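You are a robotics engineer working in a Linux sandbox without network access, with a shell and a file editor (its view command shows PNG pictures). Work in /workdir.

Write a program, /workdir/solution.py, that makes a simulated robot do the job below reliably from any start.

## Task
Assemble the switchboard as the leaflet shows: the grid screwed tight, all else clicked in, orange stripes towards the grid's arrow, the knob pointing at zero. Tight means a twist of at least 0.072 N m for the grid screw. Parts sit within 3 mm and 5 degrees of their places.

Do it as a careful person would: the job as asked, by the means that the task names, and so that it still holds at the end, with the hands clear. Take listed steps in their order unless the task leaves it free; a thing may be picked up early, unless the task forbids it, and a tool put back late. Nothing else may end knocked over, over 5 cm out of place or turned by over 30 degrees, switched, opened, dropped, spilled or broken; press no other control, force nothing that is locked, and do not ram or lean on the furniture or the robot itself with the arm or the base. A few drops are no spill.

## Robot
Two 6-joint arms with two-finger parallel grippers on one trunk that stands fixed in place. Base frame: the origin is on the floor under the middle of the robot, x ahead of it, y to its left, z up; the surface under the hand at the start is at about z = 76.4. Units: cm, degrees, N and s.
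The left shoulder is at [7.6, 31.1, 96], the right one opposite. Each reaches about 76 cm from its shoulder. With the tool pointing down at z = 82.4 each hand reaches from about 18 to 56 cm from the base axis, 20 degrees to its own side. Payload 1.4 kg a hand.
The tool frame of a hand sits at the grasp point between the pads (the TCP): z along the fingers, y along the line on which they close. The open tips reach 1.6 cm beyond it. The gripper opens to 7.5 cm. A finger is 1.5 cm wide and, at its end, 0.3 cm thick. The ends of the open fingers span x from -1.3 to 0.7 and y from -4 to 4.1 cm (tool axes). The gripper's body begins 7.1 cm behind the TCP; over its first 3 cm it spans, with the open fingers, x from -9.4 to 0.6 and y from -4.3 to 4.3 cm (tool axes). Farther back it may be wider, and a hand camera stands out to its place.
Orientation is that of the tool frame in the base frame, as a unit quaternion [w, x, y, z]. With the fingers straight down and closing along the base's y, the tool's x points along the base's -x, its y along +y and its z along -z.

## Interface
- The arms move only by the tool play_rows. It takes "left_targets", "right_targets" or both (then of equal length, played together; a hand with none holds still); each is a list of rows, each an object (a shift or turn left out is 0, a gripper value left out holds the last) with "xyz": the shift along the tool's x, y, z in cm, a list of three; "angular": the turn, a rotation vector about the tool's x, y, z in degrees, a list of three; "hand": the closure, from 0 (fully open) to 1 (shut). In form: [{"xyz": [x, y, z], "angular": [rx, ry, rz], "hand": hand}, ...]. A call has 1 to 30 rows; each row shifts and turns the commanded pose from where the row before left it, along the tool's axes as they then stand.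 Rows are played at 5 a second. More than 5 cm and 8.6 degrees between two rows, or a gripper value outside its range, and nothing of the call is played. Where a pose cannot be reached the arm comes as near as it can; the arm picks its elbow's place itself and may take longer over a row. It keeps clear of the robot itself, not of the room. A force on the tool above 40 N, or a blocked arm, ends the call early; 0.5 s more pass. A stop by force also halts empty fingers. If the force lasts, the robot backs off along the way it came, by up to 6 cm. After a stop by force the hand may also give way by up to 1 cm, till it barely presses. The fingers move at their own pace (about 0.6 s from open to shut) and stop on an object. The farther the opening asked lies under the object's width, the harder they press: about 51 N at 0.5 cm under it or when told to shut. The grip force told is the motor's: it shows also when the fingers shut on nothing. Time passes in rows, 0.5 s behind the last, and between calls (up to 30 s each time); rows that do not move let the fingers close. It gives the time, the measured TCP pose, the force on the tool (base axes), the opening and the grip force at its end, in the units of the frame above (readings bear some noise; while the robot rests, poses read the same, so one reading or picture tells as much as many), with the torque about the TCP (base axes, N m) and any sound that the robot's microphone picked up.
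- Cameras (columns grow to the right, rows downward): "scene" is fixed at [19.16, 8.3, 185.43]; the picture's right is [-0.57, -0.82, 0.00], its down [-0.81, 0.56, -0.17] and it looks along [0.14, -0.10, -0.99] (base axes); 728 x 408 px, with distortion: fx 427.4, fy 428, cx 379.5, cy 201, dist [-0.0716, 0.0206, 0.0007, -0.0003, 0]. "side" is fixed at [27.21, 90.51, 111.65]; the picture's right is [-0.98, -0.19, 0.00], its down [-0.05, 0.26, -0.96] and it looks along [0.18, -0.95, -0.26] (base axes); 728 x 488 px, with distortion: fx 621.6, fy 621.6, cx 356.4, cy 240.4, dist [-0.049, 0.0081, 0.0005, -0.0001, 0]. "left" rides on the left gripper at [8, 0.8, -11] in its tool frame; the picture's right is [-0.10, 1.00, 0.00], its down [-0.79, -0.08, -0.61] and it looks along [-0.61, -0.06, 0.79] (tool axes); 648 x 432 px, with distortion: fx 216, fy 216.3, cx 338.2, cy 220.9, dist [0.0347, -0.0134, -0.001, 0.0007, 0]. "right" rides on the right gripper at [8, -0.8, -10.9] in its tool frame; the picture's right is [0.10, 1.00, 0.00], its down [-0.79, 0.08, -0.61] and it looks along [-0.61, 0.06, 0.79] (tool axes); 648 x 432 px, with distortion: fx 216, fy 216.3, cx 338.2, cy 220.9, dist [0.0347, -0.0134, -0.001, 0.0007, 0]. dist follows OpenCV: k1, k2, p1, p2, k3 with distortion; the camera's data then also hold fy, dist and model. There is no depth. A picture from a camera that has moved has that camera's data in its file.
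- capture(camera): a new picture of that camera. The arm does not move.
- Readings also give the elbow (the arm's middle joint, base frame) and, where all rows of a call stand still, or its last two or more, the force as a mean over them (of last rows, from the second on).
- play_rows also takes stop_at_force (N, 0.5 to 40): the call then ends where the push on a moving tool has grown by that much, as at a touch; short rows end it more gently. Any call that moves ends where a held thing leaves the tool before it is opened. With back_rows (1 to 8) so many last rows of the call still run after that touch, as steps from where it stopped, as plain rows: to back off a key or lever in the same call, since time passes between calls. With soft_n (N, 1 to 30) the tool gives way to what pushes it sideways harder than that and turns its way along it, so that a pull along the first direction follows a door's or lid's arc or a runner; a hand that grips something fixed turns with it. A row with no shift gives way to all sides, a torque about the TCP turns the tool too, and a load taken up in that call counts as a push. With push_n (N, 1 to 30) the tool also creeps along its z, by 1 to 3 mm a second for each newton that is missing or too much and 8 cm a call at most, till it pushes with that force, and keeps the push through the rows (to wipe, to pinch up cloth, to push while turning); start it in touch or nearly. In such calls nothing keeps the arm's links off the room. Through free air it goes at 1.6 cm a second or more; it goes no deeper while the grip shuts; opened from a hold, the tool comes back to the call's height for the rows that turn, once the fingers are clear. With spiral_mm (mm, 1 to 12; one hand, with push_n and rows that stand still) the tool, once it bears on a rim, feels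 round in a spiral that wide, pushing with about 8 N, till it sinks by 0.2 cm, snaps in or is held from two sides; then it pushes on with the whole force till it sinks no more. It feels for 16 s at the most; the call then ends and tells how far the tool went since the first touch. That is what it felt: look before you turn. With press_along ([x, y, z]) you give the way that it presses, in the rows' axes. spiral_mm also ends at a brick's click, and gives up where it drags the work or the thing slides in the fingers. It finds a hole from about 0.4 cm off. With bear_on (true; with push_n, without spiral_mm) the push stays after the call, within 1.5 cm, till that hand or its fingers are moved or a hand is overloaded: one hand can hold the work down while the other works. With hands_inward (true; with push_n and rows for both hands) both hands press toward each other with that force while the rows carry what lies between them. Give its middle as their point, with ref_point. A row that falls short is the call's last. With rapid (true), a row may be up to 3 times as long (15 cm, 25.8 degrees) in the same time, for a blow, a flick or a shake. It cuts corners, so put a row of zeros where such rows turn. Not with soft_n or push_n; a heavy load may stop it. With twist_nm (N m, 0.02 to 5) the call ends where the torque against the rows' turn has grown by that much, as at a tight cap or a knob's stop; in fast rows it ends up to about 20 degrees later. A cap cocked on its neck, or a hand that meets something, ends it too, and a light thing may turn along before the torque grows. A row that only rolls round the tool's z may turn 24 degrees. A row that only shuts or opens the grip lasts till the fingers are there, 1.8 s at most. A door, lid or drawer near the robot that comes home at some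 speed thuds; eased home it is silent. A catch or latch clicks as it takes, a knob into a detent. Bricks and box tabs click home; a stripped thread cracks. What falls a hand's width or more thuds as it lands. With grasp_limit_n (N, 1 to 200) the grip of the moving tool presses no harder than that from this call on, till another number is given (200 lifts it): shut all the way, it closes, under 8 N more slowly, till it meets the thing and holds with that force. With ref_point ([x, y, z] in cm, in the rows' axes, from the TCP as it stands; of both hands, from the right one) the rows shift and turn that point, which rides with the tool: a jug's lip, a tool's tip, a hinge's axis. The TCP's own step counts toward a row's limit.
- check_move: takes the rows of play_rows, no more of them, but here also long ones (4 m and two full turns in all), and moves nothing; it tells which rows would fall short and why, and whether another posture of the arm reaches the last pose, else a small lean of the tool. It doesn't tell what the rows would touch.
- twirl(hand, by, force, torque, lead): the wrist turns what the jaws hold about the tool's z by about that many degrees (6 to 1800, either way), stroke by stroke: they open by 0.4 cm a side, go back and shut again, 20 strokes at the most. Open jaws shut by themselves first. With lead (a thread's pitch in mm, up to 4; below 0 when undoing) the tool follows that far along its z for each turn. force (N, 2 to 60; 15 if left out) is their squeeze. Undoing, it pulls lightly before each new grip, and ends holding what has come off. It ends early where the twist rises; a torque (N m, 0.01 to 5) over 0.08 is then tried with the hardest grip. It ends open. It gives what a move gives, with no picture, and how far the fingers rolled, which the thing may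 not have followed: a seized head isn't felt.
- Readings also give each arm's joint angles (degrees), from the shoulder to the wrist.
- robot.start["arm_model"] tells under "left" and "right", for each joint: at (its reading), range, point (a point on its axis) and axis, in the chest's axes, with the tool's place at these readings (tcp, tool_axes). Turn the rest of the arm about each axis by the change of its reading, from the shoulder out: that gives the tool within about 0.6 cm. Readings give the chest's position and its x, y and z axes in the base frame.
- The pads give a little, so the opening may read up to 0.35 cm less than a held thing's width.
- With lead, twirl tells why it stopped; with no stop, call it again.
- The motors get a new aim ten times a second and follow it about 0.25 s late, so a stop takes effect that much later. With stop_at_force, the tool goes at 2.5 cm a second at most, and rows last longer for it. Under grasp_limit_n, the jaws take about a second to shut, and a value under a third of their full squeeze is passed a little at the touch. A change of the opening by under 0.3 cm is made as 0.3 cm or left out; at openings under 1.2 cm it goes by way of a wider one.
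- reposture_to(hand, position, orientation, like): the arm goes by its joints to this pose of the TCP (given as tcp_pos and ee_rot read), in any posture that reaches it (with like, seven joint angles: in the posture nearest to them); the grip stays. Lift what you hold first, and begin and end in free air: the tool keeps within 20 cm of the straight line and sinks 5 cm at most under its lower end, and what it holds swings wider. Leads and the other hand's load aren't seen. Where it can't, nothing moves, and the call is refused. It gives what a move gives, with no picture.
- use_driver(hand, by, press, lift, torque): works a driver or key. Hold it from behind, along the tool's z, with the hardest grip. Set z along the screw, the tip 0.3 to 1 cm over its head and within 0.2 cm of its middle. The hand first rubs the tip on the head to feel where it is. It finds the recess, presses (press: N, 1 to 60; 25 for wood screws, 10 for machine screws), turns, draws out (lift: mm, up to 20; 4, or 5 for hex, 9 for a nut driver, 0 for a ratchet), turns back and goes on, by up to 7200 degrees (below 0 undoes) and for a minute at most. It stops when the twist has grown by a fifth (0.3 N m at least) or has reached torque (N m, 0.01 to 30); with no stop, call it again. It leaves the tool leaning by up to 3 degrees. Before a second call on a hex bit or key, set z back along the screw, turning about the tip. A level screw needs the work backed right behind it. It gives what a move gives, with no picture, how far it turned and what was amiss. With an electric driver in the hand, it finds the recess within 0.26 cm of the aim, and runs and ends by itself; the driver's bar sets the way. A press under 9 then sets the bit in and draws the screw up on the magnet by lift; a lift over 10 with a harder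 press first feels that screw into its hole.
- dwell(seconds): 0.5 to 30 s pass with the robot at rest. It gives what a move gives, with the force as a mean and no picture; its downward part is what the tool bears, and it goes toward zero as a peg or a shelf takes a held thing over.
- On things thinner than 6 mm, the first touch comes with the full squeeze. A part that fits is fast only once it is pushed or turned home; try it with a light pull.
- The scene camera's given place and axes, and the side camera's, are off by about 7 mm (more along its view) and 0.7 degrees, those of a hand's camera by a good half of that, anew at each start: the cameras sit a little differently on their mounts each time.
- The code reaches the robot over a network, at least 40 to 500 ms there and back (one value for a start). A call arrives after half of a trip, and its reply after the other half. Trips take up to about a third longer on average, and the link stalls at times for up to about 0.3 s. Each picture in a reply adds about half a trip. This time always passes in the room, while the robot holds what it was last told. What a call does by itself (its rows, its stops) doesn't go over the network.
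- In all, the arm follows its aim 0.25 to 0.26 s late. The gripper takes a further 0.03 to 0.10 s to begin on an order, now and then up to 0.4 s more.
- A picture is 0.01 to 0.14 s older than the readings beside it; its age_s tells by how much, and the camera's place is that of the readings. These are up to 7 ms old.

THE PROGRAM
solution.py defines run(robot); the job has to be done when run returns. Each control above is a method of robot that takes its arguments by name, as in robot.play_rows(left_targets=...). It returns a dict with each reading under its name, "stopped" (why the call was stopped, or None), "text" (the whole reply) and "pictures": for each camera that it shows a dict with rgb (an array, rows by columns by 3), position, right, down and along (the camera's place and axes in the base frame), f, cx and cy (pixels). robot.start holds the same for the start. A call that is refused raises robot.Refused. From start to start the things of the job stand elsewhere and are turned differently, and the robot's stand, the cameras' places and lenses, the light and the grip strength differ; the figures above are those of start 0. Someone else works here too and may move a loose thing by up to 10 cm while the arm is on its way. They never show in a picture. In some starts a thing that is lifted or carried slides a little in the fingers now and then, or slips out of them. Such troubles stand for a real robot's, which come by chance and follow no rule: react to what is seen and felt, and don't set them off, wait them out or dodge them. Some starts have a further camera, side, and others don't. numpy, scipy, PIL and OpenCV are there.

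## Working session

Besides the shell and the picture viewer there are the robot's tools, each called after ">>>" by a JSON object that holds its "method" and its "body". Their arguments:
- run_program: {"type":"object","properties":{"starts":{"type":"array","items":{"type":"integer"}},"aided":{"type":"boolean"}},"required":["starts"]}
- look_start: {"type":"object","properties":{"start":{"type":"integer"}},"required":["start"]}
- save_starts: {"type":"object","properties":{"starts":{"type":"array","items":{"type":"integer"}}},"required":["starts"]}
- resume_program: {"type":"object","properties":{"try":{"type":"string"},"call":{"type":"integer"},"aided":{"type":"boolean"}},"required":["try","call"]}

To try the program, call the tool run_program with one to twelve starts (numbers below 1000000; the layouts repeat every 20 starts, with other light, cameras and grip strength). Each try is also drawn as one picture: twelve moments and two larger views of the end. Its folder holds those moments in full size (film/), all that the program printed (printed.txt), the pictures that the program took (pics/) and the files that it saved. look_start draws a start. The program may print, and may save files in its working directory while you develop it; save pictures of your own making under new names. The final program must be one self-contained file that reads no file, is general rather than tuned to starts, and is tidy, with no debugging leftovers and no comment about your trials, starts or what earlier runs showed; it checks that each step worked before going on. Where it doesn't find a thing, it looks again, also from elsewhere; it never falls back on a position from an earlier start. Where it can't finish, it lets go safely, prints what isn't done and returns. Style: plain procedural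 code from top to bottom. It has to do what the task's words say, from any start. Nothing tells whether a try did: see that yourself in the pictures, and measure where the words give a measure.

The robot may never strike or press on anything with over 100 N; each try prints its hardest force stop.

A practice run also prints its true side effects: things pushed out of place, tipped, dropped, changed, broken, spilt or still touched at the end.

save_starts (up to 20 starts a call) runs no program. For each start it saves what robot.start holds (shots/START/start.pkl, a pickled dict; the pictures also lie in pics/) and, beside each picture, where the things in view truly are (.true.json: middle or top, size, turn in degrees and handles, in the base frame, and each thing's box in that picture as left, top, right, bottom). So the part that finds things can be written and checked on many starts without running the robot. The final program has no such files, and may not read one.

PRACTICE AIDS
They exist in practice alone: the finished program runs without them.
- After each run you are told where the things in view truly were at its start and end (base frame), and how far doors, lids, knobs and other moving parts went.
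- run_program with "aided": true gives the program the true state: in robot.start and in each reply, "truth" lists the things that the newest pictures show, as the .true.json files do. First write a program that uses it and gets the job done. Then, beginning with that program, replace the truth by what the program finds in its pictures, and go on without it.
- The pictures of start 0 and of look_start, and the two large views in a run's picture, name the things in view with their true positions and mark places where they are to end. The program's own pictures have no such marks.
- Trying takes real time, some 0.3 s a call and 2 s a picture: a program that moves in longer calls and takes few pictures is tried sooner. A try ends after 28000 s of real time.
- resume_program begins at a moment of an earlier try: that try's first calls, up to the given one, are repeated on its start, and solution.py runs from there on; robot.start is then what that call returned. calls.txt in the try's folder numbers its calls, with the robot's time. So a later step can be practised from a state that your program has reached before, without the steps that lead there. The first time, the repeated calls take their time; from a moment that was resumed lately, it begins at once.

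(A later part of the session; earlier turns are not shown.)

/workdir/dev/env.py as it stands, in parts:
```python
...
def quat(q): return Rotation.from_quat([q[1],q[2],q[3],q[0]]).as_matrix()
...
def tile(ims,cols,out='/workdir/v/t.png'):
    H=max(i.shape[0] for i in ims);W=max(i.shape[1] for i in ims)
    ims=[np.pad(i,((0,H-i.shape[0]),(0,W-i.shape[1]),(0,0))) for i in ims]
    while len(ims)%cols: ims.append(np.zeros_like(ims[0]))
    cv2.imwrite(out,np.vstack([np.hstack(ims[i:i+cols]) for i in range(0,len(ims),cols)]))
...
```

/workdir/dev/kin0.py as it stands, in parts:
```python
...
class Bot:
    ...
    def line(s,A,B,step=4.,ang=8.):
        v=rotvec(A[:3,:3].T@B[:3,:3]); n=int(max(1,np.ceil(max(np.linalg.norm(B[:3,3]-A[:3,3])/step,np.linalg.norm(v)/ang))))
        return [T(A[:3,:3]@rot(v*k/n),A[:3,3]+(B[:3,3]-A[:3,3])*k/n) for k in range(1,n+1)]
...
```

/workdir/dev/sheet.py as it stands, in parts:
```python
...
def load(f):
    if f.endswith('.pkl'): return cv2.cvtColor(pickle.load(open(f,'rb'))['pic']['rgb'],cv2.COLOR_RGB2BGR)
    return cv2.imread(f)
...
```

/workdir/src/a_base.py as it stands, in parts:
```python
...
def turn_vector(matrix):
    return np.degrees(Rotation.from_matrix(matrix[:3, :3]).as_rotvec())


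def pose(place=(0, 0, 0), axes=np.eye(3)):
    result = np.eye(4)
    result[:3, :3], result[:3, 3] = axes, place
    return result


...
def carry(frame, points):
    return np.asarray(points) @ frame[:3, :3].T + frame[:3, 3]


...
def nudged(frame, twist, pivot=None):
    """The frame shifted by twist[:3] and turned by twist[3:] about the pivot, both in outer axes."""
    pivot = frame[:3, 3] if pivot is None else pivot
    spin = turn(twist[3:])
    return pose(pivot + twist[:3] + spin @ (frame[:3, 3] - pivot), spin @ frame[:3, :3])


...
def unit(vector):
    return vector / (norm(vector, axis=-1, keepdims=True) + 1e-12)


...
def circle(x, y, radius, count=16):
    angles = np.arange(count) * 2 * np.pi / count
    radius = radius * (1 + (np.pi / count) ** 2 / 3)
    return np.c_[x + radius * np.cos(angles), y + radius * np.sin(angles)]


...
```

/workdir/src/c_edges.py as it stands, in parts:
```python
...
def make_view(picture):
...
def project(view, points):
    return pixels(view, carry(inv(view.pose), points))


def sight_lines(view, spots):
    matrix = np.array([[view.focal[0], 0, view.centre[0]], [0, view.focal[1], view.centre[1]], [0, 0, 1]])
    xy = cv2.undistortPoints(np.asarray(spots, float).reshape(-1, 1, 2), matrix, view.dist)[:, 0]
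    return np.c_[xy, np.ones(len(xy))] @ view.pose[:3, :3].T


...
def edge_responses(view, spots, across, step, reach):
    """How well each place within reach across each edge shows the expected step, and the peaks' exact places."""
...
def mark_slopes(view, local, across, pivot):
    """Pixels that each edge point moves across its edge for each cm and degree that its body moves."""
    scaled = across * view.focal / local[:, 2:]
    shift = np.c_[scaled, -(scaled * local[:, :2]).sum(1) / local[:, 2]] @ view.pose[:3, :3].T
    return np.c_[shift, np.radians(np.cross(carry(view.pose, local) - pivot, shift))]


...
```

```bash
cd /workdir && ls runs/002_start0 runs/003_start6 runs/004_start4 | head -80; python3 dev/sheet.py runs/006_start1/{fl_open,fl_half,fl_shut,fr_open,fr_half,fr_shut}.pkl -c 3 -o v/t.png
```

```text
runs/002_start0:
calls.txt
film
film.png
hello.txt
pics
printed.txt
solution.py

runs/003_start6:
pics

runs/004_start4:
calls.txt
film
film.png
left00.pkl
left01.pkl
left02.pkl
left03.pkl
left04.pkl
left05.pkl
left06.pkl
left07.pkl
left08.pkl
left09.pkl
left10.pkl
left11.pkl
pics
printed.txt
right12.pkl
right13.pkl
right14.pkl
right15.pkl
right16.pkl
right17.pkl
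right18.pkl
right19.pkl
solution.py
```

View /workdir/v/t.png

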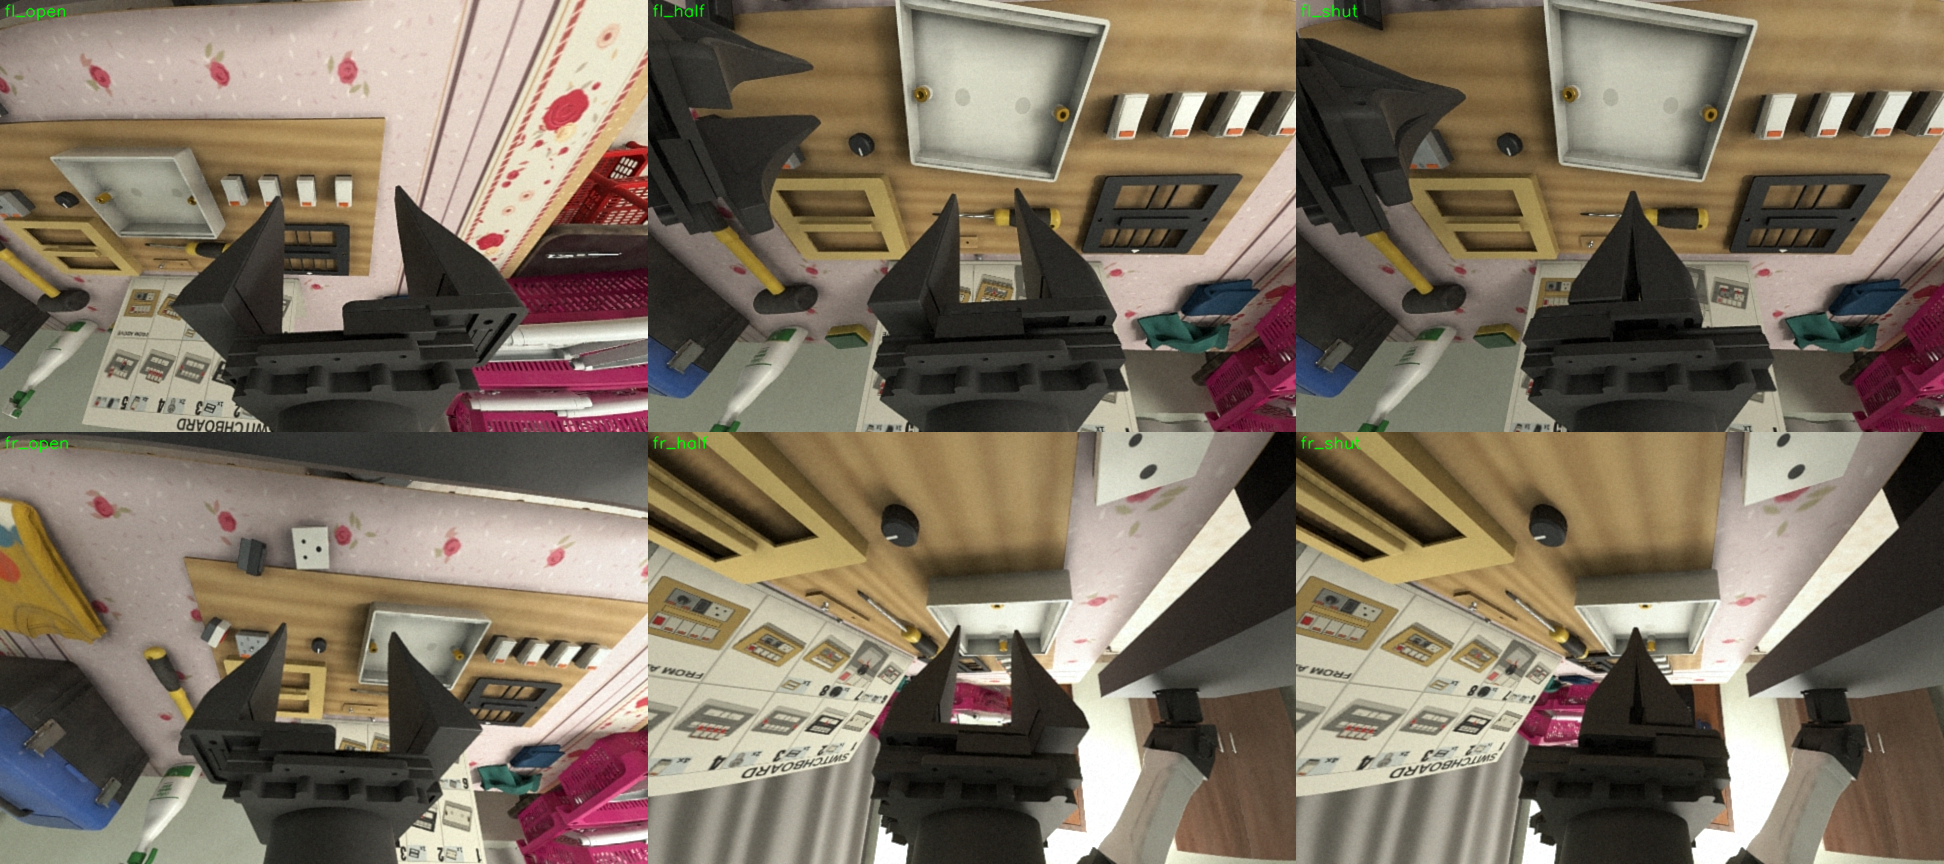

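```bash
cd /workdir && python3 dev/sheet.py runs/004_start4/right1[2-7].pkl -c 3 -r -o v/t.png
```

```text
(no output)
```

View /workdir/v/t.png

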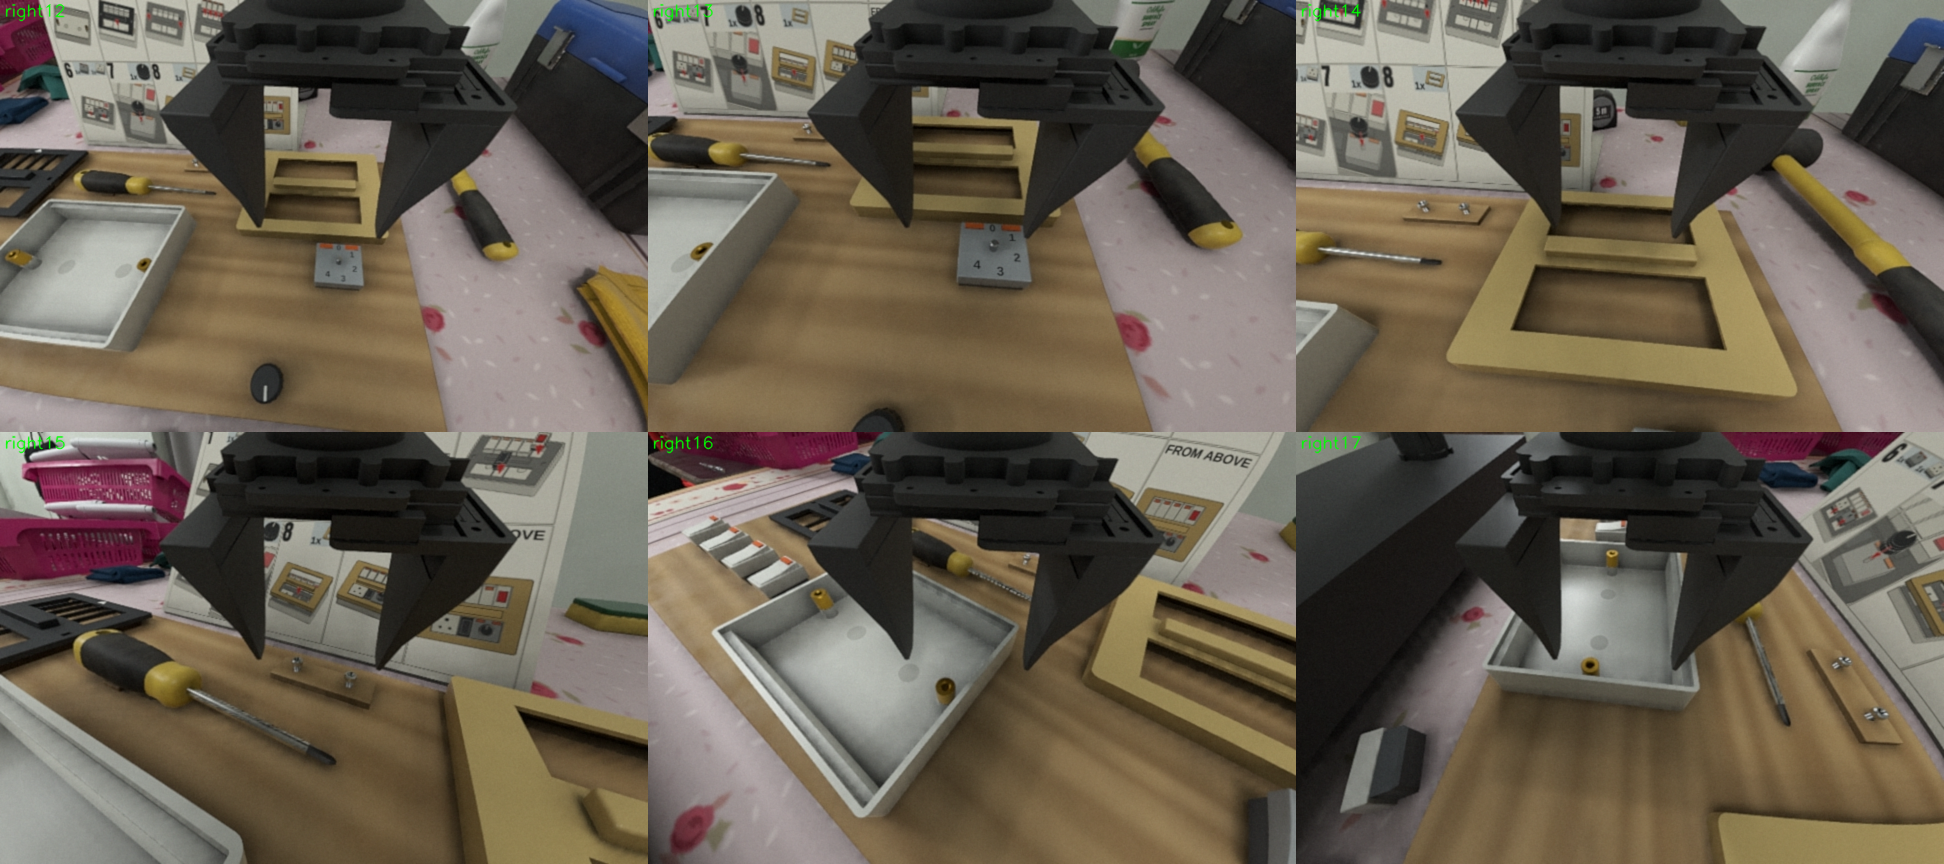

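```bash
cd /workdir && cat > dev/t4.py <<'E'
from env import *
ims=[]
for f in ['runs/004_start4/right14.pkl','runs/006_start1/fl_half.pkl']:
    d=pickle.load(open('/workdir/'+f,'rb')); im=d['pic']['rgb'][170:380,160:540,::-1]
    im=(255*(im/255.)**0.55).astype('u1'); im=cv2.resize(im,None,fx=4,fy=4,interpolation=cv2.INTER_CUBIC)
    for x in range(160,540,20): cv2.putText(im,str(x),((x-160)*4,12),0,0.4,(0,0,255),1); cv2.line(im,((x-160)*4+2,0),((x-160)*4+2,6),(0,0,255),1)
    for y in range(180,380,20): cv2.putText(im,str(y),(6,(y-170)*4+6),0,0.4,(0,0,255),1); cv2.line(im,(0,(y-170)*4+2),(6,(y-170)*4+2),(0,0,255),1)
    ims.append(im); print(d['read'][d['cam']+'_width'])
tile(ims,1)
E
cd dev && python3 t4.py
```

```text
7.5
3.8
```

View /workdir/v/t.png

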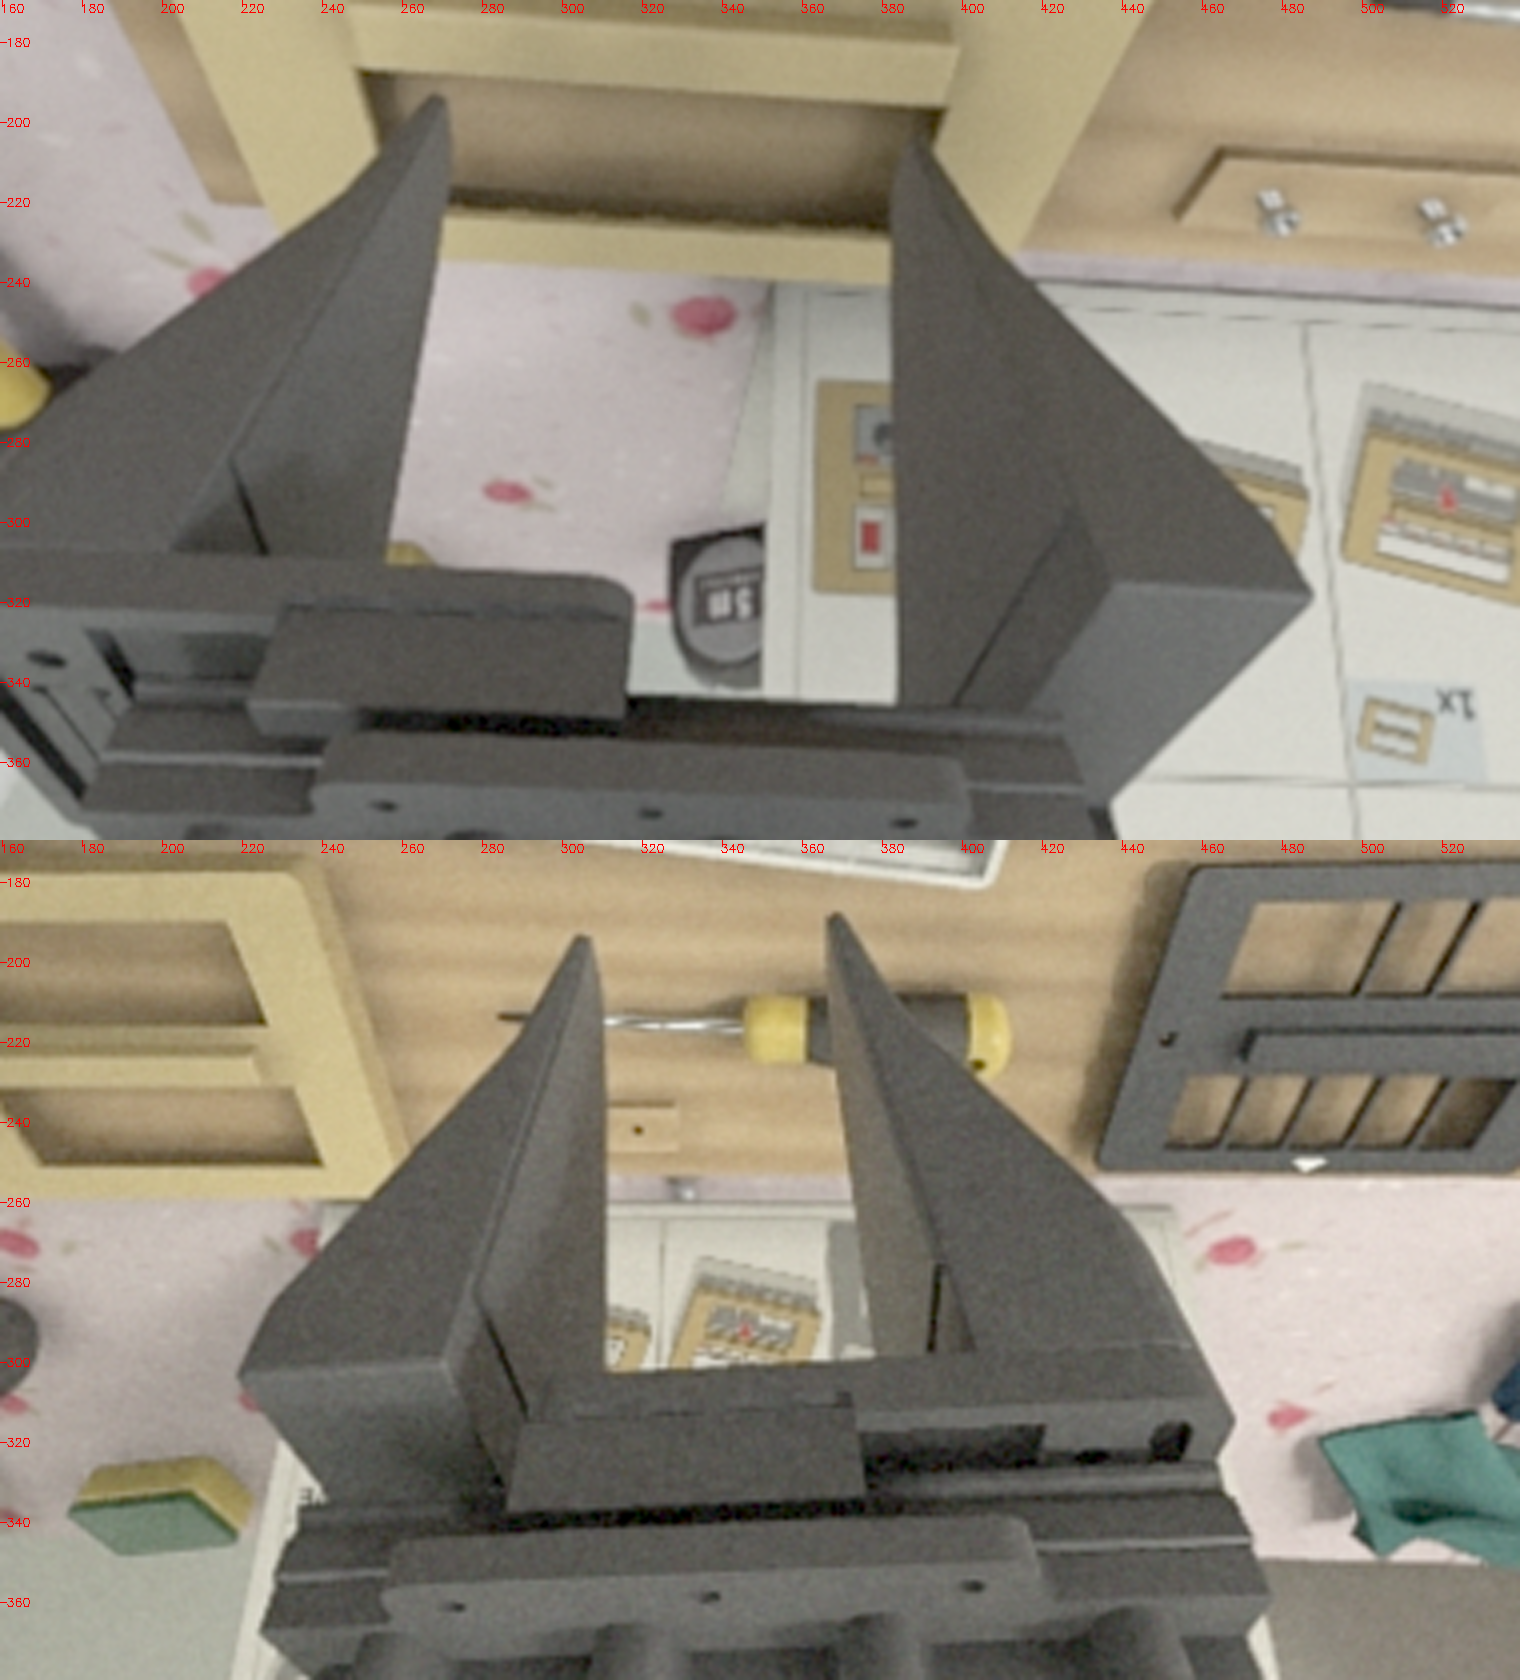

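```bash
cd /workdir && cat > dev/fing.py <<'E'
from env import *
from scipy.optimize import least_squares
np.set_printoptions(suppress=True,linewidth=170,precision=2)
items=[] # (group, view, mount, width)
for s in range(40):
    st=pickle.load(open(f'/workdir/shots/{s}/start.pkl','rb'))
    for h in('left','right'):
        v=make_view(st['pictures'][h]); tool=pose(st[h+'_tcp_pos'],quat(st[h+'_ee_rot']))
        v.pose=inv(tool)@v.pose; items.append(((s,h),v,st[h+'_width']))
for f in sorted(glob.glob('/workdir/runs/006_start*/f[lr]_*.pkl')):
    d=pickle.load(open(f,'rb')); h=d['cam']; v=make_view(d['pic']); tool=pose(d['read'][h+'_tcp_pos'],quat(d['read'][h+'_ee_rot']))
    v.pose=inv(tool)@v.pose; items.append(((int(f.split('start')[1].split('/')[0]),h),v,d['read'][h+'_width']))
if __name__=='__main__':
    for g,v,w in items[:8]+items[80:86]: print(g,w,v.pose[:3,3],turn_vector(v.pose),v.focal,v.centre)
    # back-project by hand
    g,v,w=[i for i in items if i[0]==(4,'right')][0]
    def bp(px,y):
        r=sight_lines(v,[px])[0]; return v.pose[:3,3]+r*(y-v.pose[1,3])/r[1]
    for px in[(269,194),(271,200),(271.5,208),(268,235),(256.5,304),(250,230),(218,284)]: print(px,bp(px,-3.75))
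    for px in[(387,205),(383.5,211),(382,222),(383,260),(384,340),(410,255),(429,297)]: print(px,bp(px,3.75))
E
cd dev && python3 fing.py
```

```text
(0, 'left') 7.5 [  8.01   0.8  -10.89] [-28.39 -31.37  91.74] [216.  216.3] [338.2 220.9]
(0, 'right') 7.5 [  8.09  -0.86 -10.89] [-30.57 -27.76  81.04] [216.  216.3] [338.2 220.9]
(1, 'left') 7.49 [  7.98   0.77 -10.93] [-28.42 -31.41  91.72] [216.  216.3] [338.2 220.9]
(1, 'right') 7.49 [  7.93  -0.74 -10.87] [-30.57 -27.86  81.1 ] [216.  216.3] [338.2 220.9]
(2, 'left') 7.51 [  7.97   0.77 -10.89] [-28.37 -31.32  91.78] [216.  216.3] [338.2 220.9]
(2, 'right') 7.51 [  7.96  -0.68 -10.84] [-30.5  -27.71  81.11] [216.  216.3] [338.2 220.9]
(3, 'left') 7.5 [  7.98   0.81 -10.92] [-28.44 -31.28  91.76] [216.  216.3] [338.2 220.9]
(3, 'right') 7.5 [  8.13  -0.74 -10.87] [-30.56 -27.7   81.11] [216.  216.3] [338.2 220.9]
(1, 'left') 3.8 [  8.01   0.79 -10.89] [-28.48 -31.43  91.84] [216.  216.3] [338.2 220.9]
(1, 'left') 7.49 [  8.01   0.78 -10.88] [-28.43 -31.48  91.69] [216.  216.3] [338.2 220.9]
(1, 'left') 0.0 [  8.     0.79 -10.9 ] [-28.42 -31.4   91.78] [216.  216.3] [338.2 220.9]
(1, 'right') 3.8 [  8.01  -0.89 -10.85] [-30.59 -27.71  81.03] [216.  216.3] [338.2 220.9]
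(1, 'right') 7.49 [  7.91  -0.75 -10.88] [-30.5  -27.77  81.12] [216.  216.3] [338.2 220.9]
(1, 'right') 0.0 [  7.98  -0.87 -10.86] [-30.58 -27.72  81.03] [216.  216.3] [338.2 220.9]
(269, 194) [ 2.25 -3.75 -1.64]
(271, 200) [ 1.77 -3.75 -1.43]
(271.5, 208) [ 1.32 -3.75 -1.5 ]
(268, 235) [ 0.39 -3.75 -2.57]
(256.5, 304) [-1.43 -3.75 -5.29]
(250, 230) [ 2.33 -3.75 -4.48]
(218, 284) [ 2.58 -3.75 -7.11]
(387, 205) [-0.86  3.75  3.15]
(383.5, 211) [-1.74  3.75  3.59]
(382, 222) [-2.58  3.75  3.2 ]
(383, 260) [-4.19  3.75  0.51]
(384, 340) [-7.29  3.75 -3.99]
(410, 255) [-0.13  3.75 -2.78]
(429, 297) [ 0.17  3.75 -5.49]
```

```bash
cd /workdir && cat > dev/fing2.py <<'E'
from fing import *
# silhouette polylines of the +y finger: x, y (from pad plane), z
P=np.array([(-5.0,0,-4.2),(-3.3,0,-2.0),(-2.1,0,-0.3),(-1.2,0,1.0),(-0.6,0,1.5),(0.3,0.03,1.45),(0.3,0.25,1.45),(0.4,0.6,-0.3),(0.45,1.0,-1.7),(0.5,1.7,-3.2),(0.55,2.5,-5.0),(0.55,2.7,-6.2)],float)
if os.path.exists('/workdir/v/P.npy'): P=np.load('/workdir/v/P.npy')
def pts(P,w,n=6):
    out=[];W=[];S=[]
    for s in(1,-1):
        for i in range(len(P)-1):
            m=max(2,int(norm(P[i+1]-P[i])*(3 if i not in(4,5) else 5)))  if False else NN[i]
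            for t in (np.arange(m)+.5)/m:
                out.append((P[i]*(1-t)+P[i+1]*t+[0,w/2,0])*[1,s,1]); W.append((P[i+1]-P[i])*[1,s,1]); S.append(s)
    return np.array(out),unit(np.array(W)),np.array(S)
NN=[6,5,5,4,3,2,6,6,7,8,4]
def marks(v,P,w):
    X,W,S=pts(P,w); sp=project(v,X); al=unit(project(v,X+0.02*W)-sp); ac=np.c_[al[:,1],-al[:,0]]*S[:,None]
    return X,sp,ac,S
def visible(v,P,w):
    X,sp,ac,S=marks(v,P,w); k=np.tile(np.repeat(np.arange(len(NN)),NN),2)
    ok=np.ones(len(X),bool)
    if w<2: ok&=k>=6
    ok&=sp[:,1]<295
    return ok
step=np.ones((1,3))/np.sqrt(3)
groups={}
for g,v,w in items: groups.setdefault(g,[]).append((v,w))
nom={h:pose(np.mean([v.pose[:3,3] for g,v,w in items if g[1]==h],0),Rotation.from_matrix([v.pose[:3,:3] for g,v,w in items if g[1]==h]).mean().as_matrix()) for h in('left','right')}
sd=np.array([.35,.35,.35,.4,.4,.4])
def rough(g):
    rng=np.random.default_rng(0); mean=np.zeros(6); spread=np.diag(sd)
    for reach,blur in((24,4),(12,2.5),(8,1.5),(5,1)):
        tw=mean+np.vstack([np.zeros(6),rng.normal(size=(1500,6))@spread.T]); sc=0
        for v,w in groups[g]:
            v.pose=nudged(nom[g[1]],mean); X,sp,ac,S=marks(v,P,w); ok=visible(v,P,w); X,sp,ac=X[ok],sp[ok],ac[ok]
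            st,pk,ex=edge_responses(v,sp,ac,np.tile(step,(len(X),1)),reach); st=np.minimum(st,1)*pk
            soft=np.max([np.roll(st,k,1)*np.exp(-.5*(k/blur)**2) for k in range(-int(2.5*blur),int(2.5*blur)+1)],0); soft[:,[0,-1]]=0
            sl=-mark_slopes(v,carry(inv(v.pose),X),ac,v.pose[:3,3])
            sc=sc+soft[np.arange(len(X))[:,None],reach+np.clip(np.rint(sl@(tw-mean).T),-reach,reach).astype(int)].mean(0)/len(groups[g])
        best=tw[np.argsort(0.004*((tw/sd)**2).sum(1)-sc)[:25]]; mean=best[0]; spread=np.linalg.cholesky(.6*np.cov(best.T)+np.diag((.03*sd)**2))
    return mean
M={g:rough(g) for g in groups}
free=np.ones(P.shape,bool); free[:5,1]=False
P0=P.copy()
for it,reach in enumerate((5,4,3,3,2,2,2)):
    n=free.sum(); H=np.eye(n)/0.15**2; b=np.zeros(n); keep=[]; allm=[]
    for g in groups:
        A=[];J=[];m=[];wt=[]
        for v,w in groups[g]:
            v.pose=nudged(nom[g[1]],M[g]); X,sp,ac,S=marks(v,P,w); ok=visible(v,P,w)
            st,pk,ex=edge_responses(v,sp,ac,np.tile(step,(len(X),1)),reach); ch=(pk*st/(1+(ex/reach)**2)).argmax(1); r=np.arange(len(X))
            miss=ex[r,ch]; ww=ok*np.minimum((pk*st)[r,ch],1)**2/(1+(miss/(reach/3))**2)**2/0.5**2
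            sl=mark_slopes(v,carry(inv(v.pose),X),ac,v.pose[:3,3]); JJ=np.zeros((len(X),n))
            for j,ix in enumerate(np.argwhere(free)):
                Q=P.copy(); Q[tuple(ix)]+=1; JJ[:,j]=((pts(Q,w)[0]-X)*sl[:,:3]).sum(1)
            A.append(-sl);J.append(JJ);m.append(miss);wt.append(ww)
        A,J,m,wt=np.vstack(A),np.vstack(J),np.concatenate(m),np.concatenate(wt); allm+=list(m[wt>1])
        N=A.T@(A*wt[:,None])+np.diag(1/sd**2); C=A.T@(J*wt[:,None]); ga=A.T@(wt*m)-M[g]/sd**2
        H+=J.T@(J*wt[:,None])-C.T@np.linalg.solve(N,C); b+=J.T@(wt*m)-C.T@np.linalg.solve(N,ga); keep.append((g,N,C,ga))
    d=np.linalg.solve(H,b); P[free]+=d
    for g,N,C,ga in keep: M[g]=M[g]+np.linalg.solve(N,ga-C@d)
    print(it,len(allm),np.median(np.abs(allm)))
print(P); np.save('/workdir/v/P.npy',P)
for h in nom:
    E=np.array([M[g] for g in M if g[1]==h]); print(h,nom[h][:3,3],turn_vector(nom[h]),'mean',E.mean(0),'sd',E.std(0))
    print('  cam axes sd',(E[:,:3]@nom[h][:3,:3]).std(0))
print(np.sqrt(np.diag(inv(keep[0][1]))),np.sqrt(np.diag(inv(keep[2][1]))))
pickle.dump((M,nom),open('/workdir/v/mounts.pkl','wb'))
ims=[]
for g in [(1,'left'),(1,'right'),(5,'right'),(10,'left'),(16,'right'),(4,'right')]:
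    print(g,M[g])
    for v,w in groups[g][:2]:
        v.pose=nudged(nom[g[1]],M[g]); im=cv2.resize((255*(v.rgb[...,::-1]/255)**.6).astype('u1'),None,fx=2,fy=2,interpolation=cv2.INTER_CUBIC)
        X,sp,ac,S=marks(v,P,w)
        for p,a in zip(sp[visible(v,P,w)],ac): cv2.circle(im,tuple(int(q) for q in((p+.5)*2-.5)*16),14,(0,255,0),-1,cv2.LINE_AA,4)
        ims.append(im[330:660,340:1040])
tile(ims[:8],2)
E
cd dev && rm -f ../v/P.npy && time python3 fing2.py >/dev/null && python3 fing2.py
```

```text
0 9606 0.218670225383477
1 9561 0.11173681085837664
2 9414 0.10518676328389343
3 9400 0.09949033447196234
4 8999 0.09524871652873758
5 8971 0.08895345123576044
6 8979 0.08636992194836801
[[-4.31  0.   -3.95]
 [-2.88  0.   -1.6 ]
 [-1.74  0.    0.17]
 [-1.05  0.    0.94]
 [-0.44  0.    1.61]
 [ 0.58  0.01  1.62]
 [ 0.79  0.19  1.36]
 [ 0.81  0.63 -1.2 ]
 [ 0.84  0.7  -1.52]
 [ 0.85  1.98 -4.61]
 [ 0.93  2.25 -5.53]
 [ 0.4   2.77 -6.26]]
left [  8.01   0.78 -10.88] [-28.45 -31.35  91.75] mean [-0.02  0.    0.06 -0.17 -0.02  0.06] sd [0.3  0.22 0.37 0.19 0.21 0.19]
  cam axes sd [0.21 0.19 0.44]
right [  8.    -0.8  -10.84] [-30.56 -27.73  81.1 ] mean [ 0.01 -0.01 -0.07 -0.08  0.02 -0.15] sd [0.37 0.2  0.39 0.21 0.24 0.16]
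  cam axes sd [0.21 0.23 0.49]
[0.02 0.06 0.03 0.14 0.14 0.23] [0.01 0.02 0.02 0.04 0.07 0.06]
(1, 'left') [-0.39 -0.01  0.24 -0.12 -0.12 -0.06]
(1, 'right') [ 0.56 -0.12 -0.73 -0.3  -0.33 -0.07]
(5, 'right') [ 0.67 -0.11 -0.42  0.14 -0.33 -0.3 ]
(10, 'left') [ 0.68  0.21 -0.67 -0.42 -0.1  -0.31]
(16, 'right') [ 0.4  -0.25 -0.91  0.12  0.06 -0.36]
(4, 'right') [ 0.04  0.51  0.34 -0.21  0.41 -0.42]
real	0m27.620s
user	0m25.910s
sys	0m0.350s
```

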